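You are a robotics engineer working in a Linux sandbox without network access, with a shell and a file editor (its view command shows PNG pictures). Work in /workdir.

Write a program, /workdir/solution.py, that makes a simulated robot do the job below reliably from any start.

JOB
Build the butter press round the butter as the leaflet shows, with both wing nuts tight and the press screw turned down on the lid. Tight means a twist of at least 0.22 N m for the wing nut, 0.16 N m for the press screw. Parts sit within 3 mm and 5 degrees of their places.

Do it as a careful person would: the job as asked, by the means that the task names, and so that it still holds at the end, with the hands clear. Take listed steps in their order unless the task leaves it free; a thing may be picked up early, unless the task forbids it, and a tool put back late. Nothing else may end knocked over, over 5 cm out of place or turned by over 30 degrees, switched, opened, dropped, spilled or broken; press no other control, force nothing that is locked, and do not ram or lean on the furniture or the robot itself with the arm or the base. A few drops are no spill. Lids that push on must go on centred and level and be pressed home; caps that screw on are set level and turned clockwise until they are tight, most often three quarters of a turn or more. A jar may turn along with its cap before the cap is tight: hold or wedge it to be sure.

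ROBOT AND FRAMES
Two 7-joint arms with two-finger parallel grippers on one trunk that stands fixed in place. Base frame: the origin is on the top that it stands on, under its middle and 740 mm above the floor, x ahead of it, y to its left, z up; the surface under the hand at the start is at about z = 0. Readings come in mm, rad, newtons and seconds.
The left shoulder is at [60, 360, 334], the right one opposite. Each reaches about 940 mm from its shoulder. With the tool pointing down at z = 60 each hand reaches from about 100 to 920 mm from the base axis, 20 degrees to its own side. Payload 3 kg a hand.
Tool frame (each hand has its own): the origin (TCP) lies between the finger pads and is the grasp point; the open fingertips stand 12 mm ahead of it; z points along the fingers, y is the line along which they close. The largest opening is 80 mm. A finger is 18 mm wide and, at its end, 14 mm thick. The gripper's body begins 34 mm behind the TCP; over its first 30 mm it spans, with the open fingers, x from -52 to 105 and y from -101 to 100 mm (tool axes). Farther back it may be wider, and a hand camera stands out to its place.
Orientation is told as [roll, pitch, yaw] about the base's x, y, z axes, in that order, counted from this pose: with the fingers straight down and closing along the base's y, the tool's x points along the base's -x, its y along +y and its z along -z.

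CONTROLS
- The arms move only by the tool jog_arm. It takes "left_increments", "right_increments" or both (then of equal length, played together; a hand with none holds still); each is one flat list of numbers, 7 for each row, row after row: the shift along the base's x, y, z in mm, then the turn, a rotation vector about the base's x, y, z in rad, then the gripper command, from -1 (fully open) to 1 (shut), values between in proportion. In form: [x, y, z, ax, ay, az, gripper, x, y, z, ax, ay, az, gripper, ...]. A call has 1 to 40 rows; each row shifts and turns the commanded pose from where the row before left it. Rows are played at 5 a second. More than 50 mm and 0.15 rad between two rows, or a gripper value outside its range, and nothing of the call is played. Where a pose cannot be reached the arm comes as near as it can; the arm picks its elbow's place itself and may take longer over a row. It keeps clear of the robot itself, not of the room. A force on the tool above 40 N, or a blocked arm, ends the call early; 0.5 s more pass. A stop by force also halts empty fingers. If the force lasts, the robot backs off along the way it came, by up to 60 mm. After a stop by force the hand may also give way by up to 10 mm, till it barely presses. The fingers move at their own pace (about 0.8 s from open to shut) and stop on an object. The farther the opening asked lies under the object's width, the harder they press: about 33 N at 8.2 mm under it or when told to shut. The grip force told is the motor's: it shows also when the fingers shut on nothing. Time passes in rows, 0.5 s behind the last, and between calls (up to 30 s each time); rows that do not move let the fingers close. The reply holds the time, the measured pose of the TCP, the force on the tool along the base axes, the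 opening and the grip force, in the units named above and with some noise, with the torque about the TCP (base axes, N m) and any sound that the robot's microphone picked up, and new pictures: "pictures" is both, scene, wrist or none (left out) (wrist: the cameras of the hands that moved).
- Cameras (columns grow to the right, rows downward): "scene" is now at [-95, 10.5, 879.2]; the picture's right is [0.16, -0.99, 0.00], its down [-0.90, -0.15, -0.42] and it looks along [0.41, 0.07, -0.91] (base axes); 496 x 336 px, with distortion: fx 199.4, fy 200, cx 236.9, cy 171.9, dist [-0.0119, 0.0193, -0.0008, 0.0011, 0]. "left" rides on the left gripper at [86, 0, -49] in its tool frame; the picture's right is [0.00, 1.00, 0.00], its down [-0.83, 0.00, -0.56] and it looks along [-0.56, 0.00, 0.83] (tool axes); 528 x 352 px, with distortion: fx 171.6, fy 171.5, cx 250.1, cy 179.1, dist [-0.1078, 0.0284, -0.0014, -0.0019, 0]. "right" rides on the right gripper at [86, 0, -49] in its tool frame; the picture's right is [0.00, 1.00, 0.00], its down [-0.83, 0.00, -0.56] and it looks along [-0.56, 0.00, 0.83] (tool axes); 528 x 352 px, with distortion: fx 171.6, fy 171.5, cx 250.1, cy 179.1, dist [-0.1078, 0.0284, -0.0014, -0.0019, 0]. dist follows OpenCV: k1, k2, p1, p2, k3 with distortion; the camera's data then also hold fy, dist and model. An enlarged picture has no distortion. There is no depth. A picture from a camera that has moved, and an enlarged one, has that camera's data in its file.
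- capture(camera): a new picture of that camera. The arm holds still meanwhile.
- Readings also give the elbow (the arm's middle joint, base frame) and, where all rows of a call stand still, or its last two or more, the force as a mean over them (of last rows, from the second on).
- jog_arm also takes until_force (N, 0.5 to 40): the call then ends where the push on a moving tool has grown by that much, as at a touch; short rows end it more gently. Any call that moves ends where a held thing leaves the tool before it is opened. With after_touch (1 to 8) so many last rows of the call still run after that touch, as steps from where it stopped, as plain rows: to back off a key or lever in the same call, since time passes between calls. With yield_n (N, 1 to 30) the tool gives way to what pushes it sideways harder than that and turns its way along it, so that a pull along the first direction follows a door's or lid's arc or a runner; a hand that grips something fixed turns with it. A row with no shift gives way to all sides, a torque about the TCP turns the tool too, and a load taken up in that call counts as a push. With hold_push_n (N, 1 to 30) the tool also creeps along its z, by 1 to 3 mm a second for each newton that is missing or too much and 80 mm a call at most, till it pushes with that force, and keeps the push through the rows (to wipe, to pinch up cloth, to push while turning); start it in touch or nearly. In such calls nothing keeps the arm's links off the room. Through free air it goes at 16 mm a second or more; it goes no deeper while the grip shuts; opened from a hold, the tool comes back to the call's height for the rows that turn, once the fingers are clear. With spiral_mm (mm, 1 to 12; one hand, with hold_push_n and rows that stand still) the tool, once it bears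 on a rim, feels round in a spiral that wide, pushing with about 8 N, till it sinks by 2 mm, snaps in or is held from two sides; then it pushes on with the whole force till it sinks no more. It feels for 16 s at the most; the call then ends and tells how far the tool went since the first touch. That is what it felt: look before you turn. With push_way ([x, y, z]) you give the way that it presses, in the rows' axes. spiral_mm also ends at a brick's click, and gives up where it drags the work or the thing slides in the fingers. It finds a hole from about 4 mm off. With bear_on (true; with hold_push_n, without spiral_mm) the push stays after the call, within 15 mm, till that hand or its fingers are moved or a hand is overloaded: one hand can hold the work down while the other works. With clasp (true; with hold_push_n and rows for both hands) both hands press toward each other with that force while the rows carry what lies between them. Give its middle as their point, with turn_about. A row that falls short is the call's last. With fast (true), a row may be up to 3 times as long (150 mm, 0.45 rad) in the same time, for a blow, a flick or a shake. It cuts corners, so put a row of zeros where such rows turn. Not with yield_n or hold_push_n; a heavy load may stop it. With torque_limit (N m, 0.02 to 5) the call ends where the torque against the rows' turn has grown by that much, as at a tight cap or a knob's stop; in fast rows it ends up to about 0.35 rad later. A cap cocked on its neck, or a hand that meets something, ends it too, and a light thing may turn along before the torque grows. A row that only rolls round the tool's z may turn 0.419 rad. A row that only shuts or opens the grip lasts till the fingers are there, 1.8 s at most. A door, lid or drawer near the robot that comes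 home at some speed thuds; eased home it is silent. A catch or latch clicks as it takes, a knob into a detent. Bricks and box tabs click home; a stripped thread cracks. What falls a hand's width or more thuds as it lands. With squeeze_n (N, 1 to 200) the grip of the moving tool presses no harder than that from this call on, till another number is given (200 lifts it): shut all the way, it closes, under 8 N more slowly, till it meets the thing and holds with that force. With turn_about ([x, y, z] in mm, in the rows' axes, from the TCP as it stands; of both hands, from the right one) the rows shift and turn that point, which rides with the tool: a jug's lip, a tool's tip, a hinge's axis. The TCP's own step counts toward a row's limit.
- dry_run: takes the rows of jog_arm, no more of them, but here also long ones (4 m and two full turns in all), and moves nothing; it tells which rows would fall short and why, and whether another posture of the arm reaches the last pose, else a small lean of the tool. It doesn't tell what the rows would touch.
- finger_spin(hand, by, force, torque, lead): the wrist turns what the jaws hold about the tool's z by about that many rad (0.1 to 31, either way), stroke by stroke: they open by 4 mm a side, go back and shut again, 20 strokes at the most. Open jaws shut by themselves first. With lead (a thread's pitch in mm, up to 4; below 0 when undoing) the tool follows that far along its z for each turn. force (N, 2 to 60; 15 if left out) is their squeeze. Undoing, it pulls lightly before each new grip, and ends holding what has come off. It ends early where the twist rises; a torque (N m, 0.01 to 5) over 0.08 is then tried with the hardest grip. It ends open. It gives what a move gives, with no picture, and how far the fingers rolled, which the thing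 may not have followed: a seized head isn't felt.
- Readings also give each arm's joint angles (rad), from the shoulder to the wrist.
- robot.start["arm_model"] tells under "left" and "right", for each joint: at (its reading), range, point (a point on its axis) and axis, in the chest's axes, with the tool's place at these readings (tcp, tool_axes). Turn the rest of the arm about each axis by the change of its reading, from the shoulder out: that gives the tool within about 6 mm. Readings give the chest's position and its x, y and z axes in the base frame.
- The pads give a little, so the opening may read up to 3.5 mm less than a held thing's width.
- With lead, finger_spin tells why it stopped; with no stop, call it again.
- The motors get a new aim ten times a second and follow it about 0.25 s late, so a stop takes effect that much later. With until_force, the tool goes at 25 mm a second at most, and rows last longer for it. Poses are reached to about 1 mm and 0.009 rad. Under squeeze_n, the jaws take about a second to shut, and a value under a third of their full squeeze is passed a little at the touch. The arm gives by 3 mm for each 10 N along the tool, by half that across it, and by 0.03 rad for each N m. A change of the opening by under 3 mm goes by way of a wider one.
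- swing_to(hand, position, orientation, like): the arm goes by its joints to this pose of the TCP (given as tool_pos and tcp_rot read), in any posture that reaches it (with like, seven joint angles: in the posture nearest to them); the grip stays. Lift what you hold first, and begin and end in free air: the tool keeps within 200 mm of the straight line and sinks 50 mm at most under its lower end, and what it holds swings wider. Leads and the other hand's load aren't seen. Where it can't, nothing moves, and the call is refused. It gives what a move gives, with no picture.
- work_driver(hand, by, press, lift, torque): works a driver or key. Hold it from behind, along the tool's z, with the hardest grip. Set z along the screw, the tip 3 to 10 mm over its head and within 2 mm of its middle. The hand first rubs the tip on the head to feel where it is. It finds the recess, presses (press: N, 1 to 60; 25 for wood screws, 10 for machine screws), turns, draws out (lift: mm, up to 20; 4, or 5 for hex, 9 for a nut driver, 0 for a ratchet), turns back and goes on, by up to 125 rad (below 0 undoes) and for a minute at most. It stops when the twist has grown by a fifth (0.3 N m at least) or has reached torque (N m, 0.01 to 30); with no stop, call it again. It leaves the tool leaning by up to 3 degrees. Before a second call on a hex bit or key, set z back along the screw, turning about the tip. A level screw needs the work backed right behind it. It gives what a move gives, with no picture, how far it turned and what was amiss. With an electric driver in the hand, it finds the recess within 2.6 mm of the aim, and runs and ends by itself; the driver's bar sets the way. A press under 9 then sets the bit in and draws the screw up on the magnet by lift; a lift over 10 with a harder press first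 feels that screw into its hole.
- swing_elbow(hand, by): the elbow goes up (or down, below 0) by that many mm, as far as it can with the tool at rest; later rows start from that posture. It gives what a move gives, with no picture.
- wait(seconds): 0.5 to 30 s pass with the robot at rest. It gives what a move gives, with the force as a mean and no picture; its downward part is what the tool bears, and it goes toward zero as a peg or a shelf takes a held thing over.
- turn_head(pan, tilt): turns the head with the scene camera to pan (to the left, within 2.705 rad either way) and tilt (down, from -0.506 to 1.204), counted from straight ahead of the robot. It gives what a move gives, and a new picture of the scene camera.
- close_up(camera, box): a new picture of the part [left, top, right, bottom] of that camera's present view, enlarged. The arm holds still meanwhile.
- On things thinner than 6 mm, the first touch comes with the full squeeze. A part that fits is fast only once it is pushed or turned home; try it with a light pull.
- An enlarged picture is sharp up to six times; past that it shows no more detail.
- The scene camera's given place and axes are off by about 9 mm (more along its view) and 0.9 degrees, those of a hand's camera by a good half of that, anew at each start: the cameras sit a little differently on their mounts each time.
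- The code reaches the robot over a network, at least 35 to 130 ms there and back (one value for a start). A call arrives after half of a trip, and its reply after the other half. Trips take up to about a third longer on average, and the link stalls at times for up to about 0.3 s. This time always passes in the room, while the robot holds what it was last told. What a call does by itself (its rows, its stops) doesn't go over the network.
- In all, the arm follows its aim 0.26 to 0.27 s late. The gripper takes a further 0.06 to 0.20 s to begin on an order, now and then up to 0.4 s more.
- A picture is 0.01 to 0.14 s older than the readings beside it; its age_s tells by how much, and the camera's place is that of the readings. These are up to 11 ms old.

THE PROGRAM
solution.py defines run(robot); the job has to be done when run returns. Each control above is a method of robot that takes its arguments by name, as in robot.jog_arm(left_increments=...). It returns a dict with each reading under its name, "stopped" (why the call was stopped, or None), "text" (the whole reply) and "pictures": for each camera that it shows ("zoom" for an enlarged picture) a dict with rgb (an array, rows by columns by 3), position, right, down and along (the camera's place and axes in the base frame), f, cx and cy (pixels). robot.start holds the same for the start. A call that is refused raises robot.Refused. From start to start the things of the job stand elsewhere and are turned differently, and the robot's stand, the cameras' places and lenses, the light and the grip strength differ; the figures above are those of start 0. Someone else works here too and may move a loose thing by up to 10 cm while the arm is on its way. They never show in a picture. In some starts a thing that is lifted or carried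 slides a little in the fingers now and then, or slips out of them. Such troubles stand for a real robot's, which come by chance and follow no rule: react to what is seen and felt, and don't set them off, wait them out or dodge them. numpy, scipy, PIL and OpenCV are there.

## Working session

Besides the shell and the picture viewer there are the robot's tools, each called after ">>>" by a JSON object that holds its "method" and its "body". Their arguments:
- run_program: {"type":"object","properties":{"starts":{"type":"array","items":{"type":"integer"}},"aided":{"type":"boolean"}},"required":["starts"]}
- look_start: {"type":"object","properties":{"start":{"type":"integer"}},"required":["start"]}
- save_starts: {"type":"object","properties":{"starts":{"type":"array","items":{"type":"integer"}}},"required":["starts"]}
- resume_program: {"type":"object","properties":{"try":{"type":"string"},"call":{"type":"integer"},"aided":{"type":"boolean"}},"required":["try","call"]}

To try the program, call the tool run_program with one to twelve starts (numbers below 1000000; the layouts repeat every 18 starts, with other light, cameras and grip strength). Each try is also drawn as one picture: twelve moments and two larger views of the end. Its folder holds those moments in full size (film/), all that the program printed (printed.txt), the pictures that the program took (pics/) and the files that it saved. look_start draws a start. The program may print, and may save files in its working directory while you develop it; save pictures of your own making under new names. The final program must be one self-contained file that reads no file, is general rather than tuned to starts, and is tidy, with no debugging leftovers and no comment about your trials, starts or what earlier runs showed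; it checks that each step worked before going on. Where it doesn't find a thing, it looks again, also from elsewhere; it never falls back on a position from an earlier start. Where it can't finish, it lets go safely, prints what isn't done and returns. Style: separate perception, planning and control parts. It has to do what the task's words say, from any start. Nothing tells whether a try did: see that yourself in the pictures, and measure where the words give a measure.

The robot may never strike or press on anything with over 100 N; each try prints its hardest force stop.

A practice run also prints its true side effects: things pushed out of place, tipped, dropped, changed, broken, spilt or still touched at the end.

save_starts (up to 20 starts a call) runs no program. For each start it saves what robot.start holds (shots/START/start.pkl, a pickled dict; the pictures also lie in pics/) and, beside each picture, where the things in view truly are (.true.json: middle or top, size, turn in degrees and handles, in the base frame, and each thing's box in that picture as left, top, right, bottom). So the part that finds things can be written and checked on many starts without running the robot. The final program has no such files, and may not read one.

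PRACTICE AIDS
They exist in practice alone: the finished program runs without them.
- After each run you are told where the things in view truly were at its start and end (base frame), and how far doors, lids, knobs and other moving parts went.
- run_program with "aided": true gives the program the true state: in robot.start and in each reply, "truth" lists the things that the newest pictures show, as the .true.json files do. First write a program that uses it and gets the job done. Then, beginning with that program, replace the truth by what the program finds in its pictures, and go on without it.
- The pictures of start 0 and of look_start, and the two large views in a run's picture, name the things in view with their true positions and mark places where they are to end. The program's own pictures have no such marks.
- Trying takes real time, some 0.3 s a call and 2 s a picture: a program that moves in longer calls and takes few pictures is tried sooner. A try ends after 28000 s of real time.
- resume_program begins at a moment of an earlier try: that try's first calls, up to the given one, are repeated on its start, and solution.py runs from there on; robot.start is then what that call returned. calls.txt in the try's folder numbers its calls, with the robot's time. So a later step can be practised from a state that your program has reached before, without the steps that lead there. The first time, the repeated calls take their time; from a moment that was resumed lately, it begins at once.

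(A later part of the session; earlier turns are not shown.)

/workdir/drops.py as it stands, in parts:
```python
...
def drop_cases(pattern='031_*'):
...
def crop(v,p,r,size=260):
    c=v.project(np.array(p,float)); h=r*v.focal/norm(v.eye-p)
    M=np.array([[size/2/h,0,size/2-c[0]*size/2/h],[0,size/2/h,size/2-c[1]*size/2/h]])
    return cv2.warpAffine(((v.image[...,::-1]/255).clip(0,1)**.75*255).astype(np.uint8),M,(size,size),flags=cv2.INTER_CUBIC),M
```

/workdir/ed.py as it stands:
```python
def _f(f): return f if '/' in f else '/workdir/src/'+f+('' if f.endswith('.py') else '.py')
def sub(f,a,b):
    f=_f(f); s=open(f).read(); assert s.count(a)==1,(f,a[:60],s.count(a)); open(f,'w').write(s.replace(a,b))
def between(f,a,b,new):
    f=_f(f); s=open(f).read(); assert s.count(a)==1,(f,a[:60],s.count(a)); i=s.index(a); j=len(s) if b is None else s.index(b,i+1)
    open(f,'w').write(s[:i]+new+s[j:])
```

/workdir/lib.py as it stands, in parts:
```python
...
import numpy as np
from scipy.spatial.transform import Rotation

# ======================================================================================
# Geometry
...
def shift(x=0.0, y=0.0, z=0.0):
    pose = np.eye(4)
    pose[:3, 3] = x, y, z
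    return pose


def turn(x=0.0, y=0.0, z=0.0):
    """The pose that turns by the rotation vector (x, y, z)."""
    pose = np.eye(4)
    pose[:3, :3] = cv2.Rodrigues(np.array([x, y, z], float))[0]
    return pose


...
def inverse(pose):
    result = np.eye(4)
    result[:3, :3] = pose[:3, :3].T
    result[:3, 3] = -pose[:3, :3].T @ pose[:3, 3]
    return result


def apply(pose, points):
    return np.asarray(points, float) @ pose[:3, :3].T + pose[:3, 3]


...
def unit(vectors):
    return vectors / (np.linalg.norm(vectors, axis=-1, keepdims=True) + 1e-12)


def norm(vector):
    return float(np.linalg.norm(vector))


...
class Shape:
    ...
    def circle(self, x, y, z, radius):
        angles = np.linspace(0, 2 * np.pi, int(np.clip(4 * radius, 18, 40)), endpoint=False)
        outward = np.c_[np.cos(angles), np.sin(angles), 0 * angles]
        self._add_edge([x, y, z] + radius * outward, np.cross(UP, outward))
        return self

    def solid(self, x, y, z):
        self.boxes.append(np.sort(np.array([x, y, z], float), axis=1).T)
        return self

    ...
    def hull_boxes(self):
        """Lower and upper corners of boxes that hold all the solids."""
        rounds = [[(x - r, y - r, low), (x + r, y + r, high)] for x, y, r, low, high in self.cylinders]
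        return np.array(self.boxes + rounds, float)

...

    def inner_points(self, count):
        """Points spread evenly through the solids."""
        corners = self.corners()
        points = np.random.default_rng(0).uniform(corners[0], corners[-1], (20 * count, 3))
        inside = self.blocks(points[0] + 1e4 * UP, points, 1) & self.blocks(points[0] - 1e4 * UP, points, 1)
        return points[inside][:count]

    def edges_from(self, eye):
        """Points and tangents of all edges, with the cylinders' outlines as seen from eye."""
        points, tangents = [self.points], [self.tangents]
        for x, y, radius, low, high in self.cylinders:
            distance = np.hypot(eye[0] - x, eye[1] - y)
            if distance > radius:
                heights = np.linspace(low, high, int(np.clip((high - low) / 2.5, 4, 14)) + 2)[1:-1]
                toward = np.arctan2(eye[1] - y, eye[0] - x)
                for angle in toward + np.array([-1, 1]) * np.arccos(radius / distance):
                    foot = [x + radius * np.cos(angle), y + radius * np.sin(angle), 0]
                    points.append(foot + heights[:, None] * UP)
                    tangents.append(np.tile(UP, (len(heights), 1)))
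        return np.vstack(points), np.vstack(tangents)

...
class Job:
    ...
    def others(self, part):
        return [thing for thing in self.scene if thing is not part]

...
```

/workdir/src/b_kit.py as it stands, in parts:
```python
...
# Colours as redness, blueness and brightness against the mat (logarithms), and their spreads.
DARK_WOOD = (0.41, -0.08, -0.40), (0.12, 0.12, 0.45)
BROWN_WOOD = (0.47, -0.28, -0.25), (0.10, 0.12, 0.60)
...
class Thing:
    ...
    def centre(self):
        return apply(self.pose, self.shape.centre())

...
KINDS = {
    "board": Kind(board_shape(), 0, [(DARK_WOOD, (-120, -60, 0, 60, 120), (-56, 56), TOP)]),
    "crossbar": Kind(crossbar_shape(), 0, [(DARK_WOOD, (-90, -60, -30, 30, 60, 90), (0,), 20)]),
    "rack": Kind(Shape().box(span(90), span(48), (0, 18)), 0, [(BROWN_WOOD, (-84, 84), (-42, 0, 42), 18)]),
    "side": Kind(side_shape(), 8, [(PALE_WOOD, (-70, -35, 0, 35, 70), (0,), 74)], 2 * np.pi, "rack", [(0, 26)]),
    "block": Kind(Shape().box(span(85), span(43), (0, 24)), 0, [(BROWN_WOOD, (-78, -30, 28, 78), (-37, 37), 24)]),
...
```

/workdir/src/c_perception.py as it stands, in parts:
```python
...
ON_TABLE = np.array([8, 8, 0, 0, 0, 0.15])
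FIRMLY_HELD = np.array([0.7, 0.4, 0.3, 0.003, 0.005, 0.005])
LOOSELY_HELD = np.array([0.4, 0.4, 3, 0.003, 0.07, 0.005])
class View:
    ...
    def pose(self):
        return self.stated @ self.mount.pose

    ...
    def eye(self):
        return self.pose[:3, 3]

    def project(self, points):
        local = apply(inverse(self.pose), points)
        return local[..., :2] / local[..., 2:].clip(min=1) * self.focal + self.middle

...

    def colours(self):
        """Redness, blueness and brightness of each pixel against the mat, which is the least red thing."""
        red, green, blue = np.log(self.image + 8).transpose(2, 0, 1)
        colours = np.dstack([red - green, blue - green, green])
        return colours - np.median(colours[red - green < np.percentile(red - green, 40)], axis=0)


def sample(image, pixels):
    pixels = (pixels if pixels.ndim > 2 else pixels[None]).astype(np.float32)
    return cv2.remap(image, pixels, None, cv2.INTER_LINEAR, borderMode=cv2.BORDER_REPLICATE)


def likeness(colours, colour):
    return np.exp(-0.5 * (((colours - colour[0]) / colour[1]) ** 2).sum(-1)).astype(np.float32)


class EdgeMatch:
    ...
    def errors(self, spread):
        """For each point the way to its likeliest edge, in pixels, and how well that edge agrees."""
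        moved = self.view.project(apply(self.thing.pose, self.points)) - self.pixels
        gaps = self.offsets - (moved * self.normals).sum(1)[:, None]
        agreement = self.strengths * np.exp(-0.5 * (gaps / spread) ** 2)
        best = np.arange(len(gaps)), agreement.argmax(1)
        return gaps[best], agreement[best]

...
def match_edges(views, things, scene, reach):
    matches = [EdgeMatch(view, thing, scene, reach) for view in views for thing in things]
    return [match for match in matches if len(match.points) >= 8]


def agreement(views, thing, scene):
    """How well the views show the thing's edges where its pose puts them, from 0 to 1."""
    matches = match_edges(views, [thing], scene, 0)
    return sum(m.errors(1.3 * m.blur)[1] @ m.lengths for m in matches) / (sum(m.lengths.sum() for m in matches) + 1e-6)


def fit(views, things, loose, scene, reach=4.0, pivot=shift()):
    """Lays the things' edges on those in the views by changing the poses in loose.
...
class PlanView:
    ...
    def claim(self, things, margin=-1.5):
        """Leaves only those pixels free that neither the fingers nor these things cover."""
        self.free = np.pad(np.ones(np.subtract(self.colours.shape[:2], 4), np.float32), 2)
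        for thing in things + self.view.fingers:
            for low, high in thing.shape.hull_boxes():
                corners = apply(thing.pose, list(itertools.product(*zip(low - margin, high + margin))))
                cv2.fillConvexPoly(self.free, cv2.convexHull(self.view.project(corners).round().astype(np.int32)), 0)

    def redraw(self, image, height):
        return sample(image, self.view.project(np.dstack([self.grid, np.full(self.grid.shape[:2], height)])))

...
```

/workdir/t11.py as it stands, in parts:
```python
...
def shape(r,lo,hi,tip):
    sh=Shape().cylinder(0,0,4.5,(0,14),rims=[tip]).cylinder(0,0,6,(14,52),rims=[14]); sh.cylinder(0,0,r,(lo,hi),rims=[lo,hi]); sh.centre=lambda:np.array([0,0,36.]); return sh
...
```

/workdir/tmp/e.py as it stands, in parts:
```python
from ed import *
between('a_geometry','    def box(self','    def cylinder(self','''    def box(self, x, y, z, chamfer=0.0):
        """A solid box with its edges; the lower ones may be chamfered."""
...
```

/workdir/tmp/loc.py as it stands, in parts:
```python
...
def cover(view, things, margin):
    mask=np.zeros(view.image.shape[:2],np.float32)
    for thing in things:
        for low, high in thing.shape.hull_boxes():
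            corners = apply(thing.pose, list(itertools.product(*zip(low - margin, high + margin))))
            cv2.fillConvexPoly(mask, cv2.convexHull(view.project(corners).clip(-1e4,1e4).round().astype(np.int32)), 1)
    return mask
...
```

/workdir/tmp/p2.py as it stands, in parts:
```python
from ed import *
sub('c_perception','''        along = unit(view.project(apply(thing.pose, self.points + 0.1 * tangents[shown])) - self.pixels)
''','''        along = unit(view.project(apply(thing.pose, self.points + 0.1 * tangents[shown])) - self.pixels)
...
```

```bash
cd /workdir; python - <<'E'
from ed import *
between('a_geometry',"    def inner_points(self, count):","    def edges_from",'''    def holds(self, points):
        """Which of the points lie within a solid."""
        inside = [((points > low) & (points < high)).all(1) for low, high in self.boxes]
        inside += [(np.hypot(*(points[:, :2] - [x, y]).T) < radius) & (points[:, 2] > low) & (points[:, 2] < high)
                   for x, y, radius, low, high in self.cylinders]
        return np.any(inside, axis=0)

    def skin(self, count):
        """Points spread evenly over the surface, and the outward directions there."""
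        corners = self.corners()
        points = qmc.scale(qmc.Halton(3, seed=0).random(60 * count), corners[0] - 1, corners[-1] + 1)
        normals = np.transpose([1.0 * self.holds(points - step) - self.holds(points + step) for step in np.eye(3)])
        chosen = np.flatnonzero(normals.any(1))[:count]
        return points[chosen], normals[chosen]

''')
sub('a_geometry',"from scipy.spatial.transform import Rotation\n","from scipy.spatial.transform import Rotation\nfrom scipy.stats import qmc\n")
sub('b_kit',"DARK_WOOD = ","MAT = (0.01, 0.0, -0.1), (0.045, 0.06, 0.6)\nDARK_WOOD = ")
sub('c_perception',"""    def colours(self):
""","""    def cover(self, things, margin):
        \"\"\"A mask of the pixels that the things cover.\"\"\"
        mask = np.zeros(self.image.shape[:2], np.float32)
        for thing in things:
            for low, high in thing.shape.hull_boxes():
                pixels = self.project(apply(thing.pose, list(itertools.product(*zip(low - margin, high + margin)))))
                cv2.fillConvexPoly(mask, cv2.convexHull(pixels.clip(-1e4, 1e4).round().astype(np.int32)), 1)
        return mask

    def colours(self):
""")
between('c_perception',"        self.free = np.pad(np.ones(","    def redraw","""        self.free = np.pad(1 - self.view.cover(things + self.view.fingers, margin)[2:-2, 2:-2], 2)

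""")
open('src/c_perception.py','a').write('''

def evidence(view, kind, scene):
    """How much each pixel's colour speaks for a thing of this kind and against all that is known, from -1 to 1."""
    def tint(kind):
        return np.max([likeness(colours, (colour[0], np.multiply(colour[1], [1, 1, 1.5]))) for colour, *_ in kind.patches], 0)

    colours = view.colours()
    own, rival = tint(kind), likeness(colours, MAT) + 0.08
    for thing in scene:
        if thing.kind:
            rival = np.maximum(rival, view.cover([thing], 0.5) * np.maximum(tint(thing.kind), 0.9 * own * (thing.kind.patches[0][0] is kind.patches[0][0])))
    return (own - rival) / (own + rival) * np.pad(1 - view.cover(view.fingers, 1)[1:-1, 1:-1], 1)


class Silhouettes:
    """Searches views for the pose in which a thing covers most pixels of its colours, and fewest others."""

    def __init__(self, views, kind, scene):
        self.views, self.kind = views, kind
        self.maps = self.sharp = [evidence(view, kind, scene) for view in views]
        points, self.normals = kind.shape.skin(160)
        self.points = points - kind.shape.centre()

    def blur(self, width, point):
        self.maps = [cv2.GaussianBlur(image, (0, 0), width * view.focal / norm(view.eye - point))
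                     for image, view in zip(self.sharp, self.views)]

    def scores(self, centres, turns):
        points = centres[:, None] + self.points @ turns.transpose(0, 2, 1)
        total = points[..., 2].min(1).clip(max=0) / 20      # it cannot sink into the table
        for view, image in zip(self.views, self.maps):
            facing = (np.einsum("nij,ni->nj", turns, unit(view.eye - centres)) @ self.normals.T).clip(min=0)
            total += 4 * (facing * sample(image, view.project(points))).mean(1) / len(self.views)
        return total

    def search(self, around, reach, count=600):
        """The best poses within reach of a point, by climbing from many random ones."""
        random, size = np.random.default_rng(0), np.linalg.norm(self.points, axis=1).max()
        self.blur(size / 6, around)
        centres = around + random.uniform(-reach, reach, (20, count, 3))
        centres[..., 2] = np.abs(centres[..., 2])
        hull = sum(sample(image, view.project(centres)) for view, image in zip(self.views, self.maps))
        centres = centres[hull.argmax(0), np.arange(count)]
        turns = Rotation.random(count, random_state=0).as_matrix()
        for step in 0.4, 0.2, 0.1, 0.05, 0.025:
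            self.blur(max(step * size / 4, 0.5), around)
            scores = self.scores(centres, turns)
            for _ in range(25):
                moves = random.normal(0, step, (len(scores), 6)) * (random.random((len(scores), 6)) < 0.5)
                trial = centres + moves[:, :3] * size / 2, Rotation.from_rotvec(moves[:, 3:]).as_matrix() @ turns
                gains = (self.scores(*trial) - scores).clip(min=0)
                centres[gains > 0], turns[gains > 0], scores = trial[0][gains > 0], trial[1][gains > 0], scores + gains
            best = np.argsort(-scores)[:len(scores) // 2]
            centres, turns = centres[best], turns[best]
        poses = np.tile(np.eye(4), (len(turns), 1, 1))
        poses[:, :3, :3], poses[:, :3, 3] = turns, centres - turns @ self.kind.shape.centre()
        return list(poses)

    def score(self, thing):
        return float(self.scores(thing.centre()[None], thing.pose[None, :3, :3])[0])
''')
E
python build.py
cat > tl.py <<'E'
from drops import *
import sys
def cases():
    C=drop_cases()
    for c in C:
        for t in c['scene']:
            if t.name.endswith('!'): t.kind=KINDS[t.name[:-1]]
    return C
def overlay(v,th,scene,p,r,size=200):
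    im,M=crop(v,p,r,size)
    for m in match_edges([v],[th],[t for t in scene if t.kind],0):
        g,a=m.errors(1.3*m.blur)
        for u,b in zip(m.pixels,a): cv2.circle(im,tuple(int(x) for x in (M@np.r_[u,1])*16),12,(0,255,0) if b>.4 else (0,0,255),-1,cv2.LINE_AA,4)
    return im
def tilt(P): return np.degrees(np.arccos(np.clip(P[2,2],-1,1)))
if __name__=='__main__':
    rng=np.random.default_rng(1)
    for i,c in enumerate(cases()):
        off=rng.normal(0,10,2)
        if i%2!=int(sys.argv[1]): continue
        k=KINDS[c['name']]; t0=time.process_time()
        S=Silhouettes(c['views'][1:],k,c['scene']); P=S.search(np.r_[c['centre'][:2]+off,20],70)
        th=Thing(c['name'],k.shape,P[0],k)
        print(f"{c['name']:6s} {c['id']:7s} {time.process_time()-t0:.1f}s sil {S.score(th):.2f} err {norm(th.centre()-c['centre']):.1f} tilt {c['tilt']:.0f} got",[int(tilt(p)) for p in P[:6]],flush=True)
E
(./py tl.py 0 > tmp/o1.txt 2>&1 & ./py tl.py 1 > tmp/o2.txt 2>&1; wait); sort tmp/o1.txt tmp/o2.txt | cut -c1-200
```

```text
butter 13:346  3.0s sil 0.86 err 3.4 tilt 0 got [8, 8, 6, 9, 9, 5]
butter 1:355   3.1s sil 0.86 err 2.5 tilt 180 got [6, 6, 9, 7, 10, 9]
butter 3:304   3.9s sil 0.83 err 2.1 tilt 5 got [8, 6, 11, 8, 9, 5]
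butter 8:313   3.4s sil 0.84 err 2.6 tilt 35 got [44, 44, 42, 45, 44, 44]
butter 9:342   3.0s sil 0.89 err 2.0 tilt 0 got [5, 7, 9, 5, 2, 8]
clamp  13:176  3.1s sil 0.69 err 4.0 tilt 90 got [82, 91, 83, 78, 81, 93]
clamp  13:199  3.3s sil 0.81 err 1.5 tilt 180 got [178, 178, 177, 173, 178, 177]
clamp  1:188   4.4s sil 0.33 err 175.5 tilt 90 got [85, 79, 66, 77, 92, 91]
clamp  1:220   4.3s sil 0.87 err 1.6 tilt 125 got [124, 121, 122, 126, 125, 122]
clamp  3:198   3.6s sil 0.62 err 88.0 tilt 90 got [162, 144, 151, 152, 156, 169]
clamp  5:176   3.0s sil 0.74 err 0.7 tilt 0 got [1, 3, 1, 2, 0, 4]
clamp  5:205   3.1s sil 0.74 err 1.5 tilt 0 got [1, 8, 1, 0, 4, 0]
clamp  8:180   3.2s sil 0.70 err 4.6 tilt 90 got [97, 101, 98, 80, 108, 76]
clamp  8:204   3.0s sil 0.77 err 2.1 tilt 0 got [5, 8, 1, 10, 2, 4]
clamp  9:178   3.7s sil 0.75 err 2.2 tilt 0 got [2, 0, 7, 2, 1, 9]
clamp  9:202   3.5s sil 0.74 err 2.0 tilt 0 got [1, 5, 3, 2, 2, 1]
end    13:130  3.2s sil 0.17 err 4.0 tilt 0 got [92, 176, 89, 97, 177, 95]
end    13:153  3.2s sil 1.15 err 1.4 tilt 90 got [89, 89, 91, 89, 89, 88]
end    1:136   4.4s sil 0.35 err 4.8 tilt 0 got [95, 92, 86, 90, 92, 100]
end    1:162   4.2s sil 0.40 err 6.7 tilt 0 got [93, 99, 87, 94, 88, 91]
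end    3:142   4.0s sil 0.47 err 2.5 tilt 0 got [91, 91, 90, 89, 95, 92]
end    3:172   4.2s sil 0.56 err 1.4 tilt 180 got [89, 90, 90, 94, 92, 92]
end    5:128   3.1s sil 0.87 err 5.6 tilt 77 got [93, 95, 75, 93, 96, 95]
end    5:152   3.0s sil 0.41 err 2.5 tilt 90 got [95, 95, 95, 94, 99, 166]
end    8:133   3.1s sil 0.90 err 1.0 tilt 47 got [92, 93, 94, 90, 89, 88]
end    8:157   3.0s sil 1.11 err 1.7 tilt 74 got [88, 87, 86, 87, 87, 90]
end    9:131   4.0s sil 0.35 err 6.1 tilt 0 got [90, 90, 92, 99, 88, 95]
end    9:154   3.1s sil 0.38 err 4.3 tilt 0 got [96, 95, 169, 94, 99, 170]
lid    13:232  3.1s sil 0.85 err 1.4 tilt 126 got [127, 126, 128, 127, 127, 127]
lid    1:248   4.3s sil 1.12 err 2.9 tilt 0 got [4, 3, 2, 1, 4, 3]
lid    3:222   3.7s sil 1.11 err 2.9 tilt 0 got [5, 3, 4, 2, 3, 8]
lid    5:238   3.2s sil 1.09 err 1.8 tilt 0 got [0, 3, 5, 0, 4, 4]
lid    8:227   3.7s sil 1.13 err 3.3 tilt 0 got [7, 4, 4, 1, 1, 5]
lid    9:226   3.1s sil 1.14 err 3.0 tilt 0 got [5, 4, 5, 6, 7, 3]
nut    13:260  3.3s sil 0.75 err 1.7 tilt 0 got [7, 10, 11, 0, 9, 12]
nut    13:292  3.0s sil 0.74 err 2.0 tilt 0 got [6, 7, 12, 6, 9, 3]
nut    1:276   4.2s sil 0.70 err 1.4 tilt 0 got [3, 2, 3, 4, 2, 1]
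nut    1:304   4.3s sil 0.66 err 2.6 tilt 0 got [15, 18, 7, 6, 12, 14]
nut    3:250   4.1s sil 0.78 err 46.1 tilt 0 got [152, 138, 138, 143, 137, 146]
nut    5:271   3.1s sil 0.79 err 31.8 tilt 0 got [126, 129, 126, 135, 129, 136]
nut    8:256   3.2s sil 0.74 err 1.8 tilt 0 got [10, 9, 8, 9, 7, 5]
nut    9:253   3.1s sil 0.70 err 2.7 tilt 0 got [8, 8, 5, 7, 8, 4]
nut    9:290   3.0s sil 0.99 err 0.8 tilt 90 got [98, 98, 96, 97, 100, 98]
plate  13:54   3.0s sil 1.16 err 3.5 tilt 0 got [178, 177, 175, 177, 177, 177]
plate  1:57    3.7s sil 0.87 err 7.4 tilt 35 got [136, 147, 137, 139, 140, 137]
plate  3:55    3.0s sil 1.14 err 5.4 tilt 0 got [175, 176, 176, 174, 175, 175]
plate  5:54    3.4s sil 1.11 err 0.5 tilt 148 got [145, 142, 142, 151, 151, 149]
plate  8:55    3.1s sil 1.14 err 4.1 tilt 0 got [174, 179, 172, 175, 177, 175]
plate  9:54    3.3s sil 0.98 err 2.9 tilt 4 got [169, 169, 172, 172, 171, 168]
screw  13:319  3.0s sil 0.27 err 19.4 tilt 0 got [45, 36, 45, 27, 30, 24]
screw  1:328   3.1s sil 0.49 err 46.9 tilt 72 got [142, 142, 142, 167, 163, 164]
screw  3:277   3.9s sil 0.39 err 50.6 tilt 72 got [108, 114, 127, 83, 114, 115]
screw  5:299   3.1s sil 0.56 err 7.8 tilt 180 got [165, 165, 167, 164, 165, 165]
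screw  8:283   3.6s sil 0.57 err 37.0 tilt 72 got [151, 78, 158, 156, 166, 155]
screw  9:316   3.1s sil 0.39 err 8.5 tilt 3 got [25, 29, 29, 32, 20, 35]
side   13:104  3.0s sil 1.14 err 3.1 tilt 107 got [103, 100, 76, 77, 83, 104]
side   13:81   3.2s sil 0.44 err 2.7 tilt 0 got [177, 173, 170, 172, 177, 176]
side   1:109   4.3s sil 0.25 err 1.8 tilt 17 got [161, 162, 162, 162, 160, 163]
side   1:85    3.3s sil 0.39 err 3.6 tilt 0 got [174, 177, 176, 177, 176, 1]
side   3:115   3.9s sil 0.29 err 7.8 tilt 15 got [172, 171, 176, 153, 10, 15]
side   3:83    4.0s sil 1.09 err 5.0 tilt 90 got [94, 85, 96, 97, 84, 86]
side   5:102   3.3s sil 1.09 err 5.7 tilt 87 got [81, 80, 84, 80, 80, 94]
side   5:78    3.2s sil 1.00 err 2.2 tilt 97 got [103, 97, 96, 99, 103, 101]
side   8:107   3.0s sil 0.38 err 3.8 tilt 0 got [173, 173, 2, 177, 174, 5]
side   8:82    3.1s sil 0.99 err 1.1 tilt 101 got [102, 103, 104, 104, 101, 105]
side   9:106   3.1s sil 0.48 err 4.7 tilt 15 got [163, 161, 162, 163, 15, 164]
side   9:83    3.7s sil 1.05 err 1.8 tilt 113 got [111, 112, 110, 113, 110, 112]
```

```bash
cd /workdir; python - <<'E'
from ed import *
sub('c_perception',"FIRMLY_HELD = ","ANYHOW = np.array([6, 6, 6, 0.15, 0.15, 0.15])\nFIRMLY_HELD = ")
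open('src/c_perception.py','a').write('''

def look_alikes(kind):
    """The turns about its middle after which a thing fills much the same box, one for each way up."""
    size, middle, found = np.ptp(kind.shape.corners(), axis=0), shift(*kind.shape.centre()), []
    for vector in Rotation.create_group("O").as_rotvec():
        pose = turn(*vector)
        twin = kind.period < 4 and any(np.allclose(pose[:, 2], other[:, 2]) for other in found)
        if np.allclose(np.abs(pose[:3, :3]) @ size, size, rtol=0.22) and not twin:
            found.append(pose)
    return [middle @ pose @ inverse(middle) for pose in found]


def locate(views, name, scene, around, reach):
    """A thing of this kind that lies anyhow near a point, and how surely it lies there."""
    def refine(poses):
        trials = [Thing(name, kind.shape, pose, kind) for pose in poses]
        for trial in trials:
            fit(views, [trial], {trial: ANYHOW}, scene, 5, shift(*kind.shape.centre()))
        rated = [(agreement(views, trial, scene) + 0.4 * silhouettes.score(trial), trial) for trial in trials]
        note('refine', [(s, t) for s, t in rated])  # DEBUG
        return max(rated, key=lambda pair: pair[0])

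    kind, scene = KINDS[name], [thing for thing in scene if thing.kind]
    silhouettes = Silhouettes(views, kind, scene)
    _, best = refine(silhouettes.search(around, reach)[:8])
    return refine([best.pose @ flip for flip in look_alikes(kind)])
''')
E
python build.py
cat > tl2.py <<'E'
from tl import *
import lib,os
rng=np.random.default_rng(1); os.makedirs('tmp/ov',exist_ok=True)
last=[]
def note(*a):
    if a[0]=='refine': last[:]=a[1]
lib.note=note
for i,c in enumerate(cases()):
    off=rng.normal(0,10,2)
    if i%2!=int(sys.argv[1]) or sys.argv[2:] and c['name'] not in sys.argv[2:] and c['id'] not in sys.argv[2:]: continue
    k=KINDS[c['name']]; t0=time.process_time(); V=c['views'][1:]
    s,th=locate(V,c['name'],c['scene'],np.r_[c['centre'][:2]+off,20],60)
    sc=[t for t in c['scene'] if t.kind]
    e=norm(th.centre()-c['centre']); dt=abs(tilt(th.pose)-c['tilt'])
    if c['name']=='butter': dt=min(dt,abs(180-tilt(th.pose)-c['tilt']))
    print(f"{c['name']:6s} {c['id']:7s} {time.process_time()-t0:.0f}s {s:.2f} ag {agreement(V,th,sc):.2f} err {e:.1f} tilt {c['tilt']:.0f}/{tilt(th.pose):.0f}",' '.join(f'{x:.2f}@{tilt(t.pose):.0f}' for x,t in sorted(last,key=lambda p:-p[0])[1:3]),'BAD' if e>4 or dt>6 else '',flush=True)
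    r=norm(np.ptp(k.shape.corners(),axis=0))/2+12
    im=np.vstack([overlay(v,th,sc,c['centre'],r,300) for v in V]); cv2.putText(im,c['id'],(5,20),0,.6,(255,255,255),1)
    cv2.imwrite(f"tmp/ov/{c['id']}.png",im)
E
cat > ov <<'E'
#!/usr/bin/env python
import cv2,sys,numpy as np
ims=[cv2.imread(f'/workdir/tmp/ov/{i}.png') for i in sys.argv[1:]]; h=max(i.shape[0] for i in ims)
cv2.imwrite('/workdir/tmp/a.png',np.hstack([np.pad(i,((0,h-i.shape[0]),(0,0),(0,0))) for i in ims]))
E
cat > tl2 <<'E'
#!/bin/bash
cd /workdir; python build.py; (./py tl2.py 0 "$@" > tmp/o1.txt 2>&1 & ./py tl2.py 1 "$@" > tmp/o2.txt 2>&1; wait); sort tmp/o1.txt tmp/o2.txt | cut -c1-200
E
chmod +x ov tl2; ./tl2
```

```text
butter 13:346  5s 0.94 ag 0.66 err 1.6 tilt 0/4 0.94@176 0.72@75 
butter 1:355   5s 0.93 ag 0.62 err 1.3 tilt 180/177 0.91@3 0.78@84 
butter 3:304   5s 1.00 ag 0.68 err 1.3 tilt 5/4 0.97@176 0.68@94 
butter 8:313   5s 1.04 ag 0.73 err 0.8 tilt 35/33 0.99@147 0.78@59 
butter 9:342   5s 0.96 ag 0.66 err 0.7 tilt 0/176 0.96@4 0.70@84 
clamp  13:176  6s 1.03 ag 0.78 err 0.7 tilt 90/92 0.27@90 
clamp  13:199  6s 0.98 ag 0.70 err 1.9 tilt 180/179 0.48@1 
clamp  1:188   5s 0.66 ag 0.59 err 1.3 tilt 90/91 0.11@91 
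clamp  1:220   5s 1.16 ag 0.83 err 0.8 tilt 125/124 0.38@54 
clamp  3:198   6s 0.84 ag 0.61 err 92.5 tilt 90/173 0.33@9 BAD
clamp  5:176   5s 1.13 ag 0.84 err 0.6 tilt 0/1 0.77@178 
clamp  5:205   5s 1.05 ag 0.78 err 0.8 tilt 0/1 0.67@178 
clamp  8:180   5s 1.09 ag 0.83 err 1.8 tilt 90/89 0.34@88 
clamp  8:204   5s 1.17 ag 0.87 err 0.7 tilt 0/1 0.77@179 
clamp  9:178   6s 1.12 ag 0.84 err 0.8 tilt 0/1 0.56@177 
clamp  9:202   7s 1.04 ag 0.77 err 1.1 tilt 0/2 0.55@177 
end    13:130  6s 0.97 ag 0.93 err 0.9 tilt 0/1 0.78@90 0.77@90 
end    13:153  6s 1.26 ag 0.82 err 1.3 tilt 90/91 1.12@92 1.08@89 
end    1:136   6s 1.07 ag 0.95 err 1.2 tilt 0/0 0.90@91 0.83@88 
end    1:162   5s 1.01 ag 0.89 err 1.4 tilt 0/0 0.84@90 0.84@90 
end    3:142   5s 1.05 ag 0.90 err 1.7 tilt 0/0 0.89@90 0.84@90 
end    3:172   6s 0.98 ag 0.78 err 1.0 tilt 180/180 0.95@0 0.77@90 
end    5:128   5s 1.16 ag 0.83 err 1.2 tilt 77/77 1.07@104 1.05@91 
end    5:152   5s 1.02 ag 0.88 err 1.0 tilt 90/90 0.94@0 0.90@90 
end    8:133   6s 1.14 ag 0.79 err 1.5 tilt 47/47 0.95@133 0.92@89 
end    8:157   6s 1.19 ag 0.78 err 1.0 tilt 74/74 1.12@105 1.00@92 
end    9:131   6s 0.90 ag 0.80 err 1.3 tilt 0/2 0.79@90 0.76@90 
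end    9:154   6s 0.97 ag 0.84 err 1.6 tilt 0/0 0.77@93 0.74@180 
lid    13:232  6s 0.98 ag 0.67 err 0.9 tilt 126/126 0.01@58 
lid    1:248   5s 1.23 ag 0.83 err 1.1 tilt 0/1 0.68@174 
lid    3:222   5s 1.31 ag 0.89 err 1.0 tilt 0/0 0.68@173 
lid    5:238   5s 1.20 ag 0.79 err 0.5 tilt 0/0 0.65@178 
lid    8:227   5s 1.24 ag 0.80 err 1.2 tilt 0/0 0.66@177 
lid    9:226   6s 1.13 ag 0.72 err 0.9 tilt 0/0 0.61@178 
nut    13:260  5s 1.02 ag 0.78 err 0.8 tilt 0/2 0.79@178 
nut    13:292  5s 1.04 ag 0.79 err 1.1 tilt 0/1 0.73@177 
nut    1:276   4s 1.07 ag 0.83 err 1.6 tilt 0/1 0.78@177 
nut    1:304   4s 1.03 ag 0.82 err 1.2 tilt 0/1 0.81@177 
nut    3:250   5s 0.50 ag 0.26 err 50.2 tilt 0/137 0.45@42 BAD
nut    5:271   5s 0.59 ag 0.36 err 28.2 tilt 0/110 0.58@71 BAD
nut    8:256   4s 1.05 ag 0.82 err 1.2 tilt 0/1 0.82@177 
nut    9:253   4s 0.92 ag 0.73 err 2.1 tilt 0/1 0.75@176 
nut    9:290   4s 0.96 ag 0.63 err 0.8 tilt 90/89 0.42@89 
plate  13:54   5s 1.30 ag 0.84 err 4.8 tilt 0/180 1.22@0 BAD
plate  1:57    5s 1.16 ag 0.82 err 6.2 tilt 35/144 1.13@36 BAD
plate  3:55    5s 1.31 ag 0.86 err 6.0 tilt 0/179 1.26@1 BAD
plate  5:54    5s 1.21 ag 0.80 err 0.6 tilt 148/147 1.17@33 
plate  8:55    6s 1.31 ag 0.86 err 6.2 tilt 0/180 1.27@0 BAD
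plate  9:54    5s 1.27 ag 0.90 err 5.4 tilt 4/176 1.24@4 BAD
screw  13:319  4s 0.62 ag 0.55 err 2.7 tilt 0/6 0.17@160 
screw  1:328   4s 0.50 ag 0.36 err 43.0 tilt 72/160 0.15@21 BAD
screw  3:277   5s 0.56 ag 0.43 err 53.4 tilt 72/109 0.19@71 BAD
screw  5:299   5s 0.68 ag 0.50 err 3.0 tilt 180/175 0.06@10 
screw  8:283   4s 0.48 ag 0.33 err 41.1 tilt 72/150 0.21@34 BAD
screw  9:316   4s 0.62 ag 0.50 err 2.2 tilt 3/2 0.10@172 
side   13:104  6s 1.32 ag 0.89 err 2.1 tilt 107/107 1.13@74 0.90@106 
side   13:81   5s 1.04 ag 0.87 err 2.2 tilt 0/179 1.01@0 0.75@179 BAD
side   1:109   5s 0.99 ag 0.89 err 2.1 tilt 17/163 0.95@17 0.94@163 BAD
side   1:85    6s 0.96 ag 0.82 err 0.9 tilt 0/0 0.91@179 0.68@1 
side   3:115   5s 0.74 ag 0.64 err 6.0 tilt 15/6 0.61@176 0.58@0 BAD
side   3:83    5s 1.34 ag 0.92 err 1.5 tilt 90/90 1.33@90 1.17@91 
side   5:102   5s 1.34 ag 0.92 err 0.6 tilt 87/93 1.27@87 1.25@86 
side   5:78    5s 1.25 ag 0.87 err 0.9 tilt 97/97 1.24@97 1.19@84 
side   8:107   6s 0.95 ag 0.80 err 1.3 tilt 0/179 0.91@0 0.65@179 BAD
side   8:82    6s 1.28 ag 0.90 err 1.1 tilt 101/100 1.25@100 1.16@81 
side   9:106   7s 1.02 ag 0.85 err 0.5 tilt 15/14 0.98@166 0.87@166 
side   9:83    5s 1.28 ag 0.88 err 1.2 tilt 113/113 1.07@69 0.87@112 
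```

```bash
cd /workdir; python ov 1:328 3:277 5:299 3:198 3:250 13:54; cp tmp/a.png tmp/b.png; python ov 1:57 5:54 13:81 3:115 3:83 5:102
```

```text
(no output)
```

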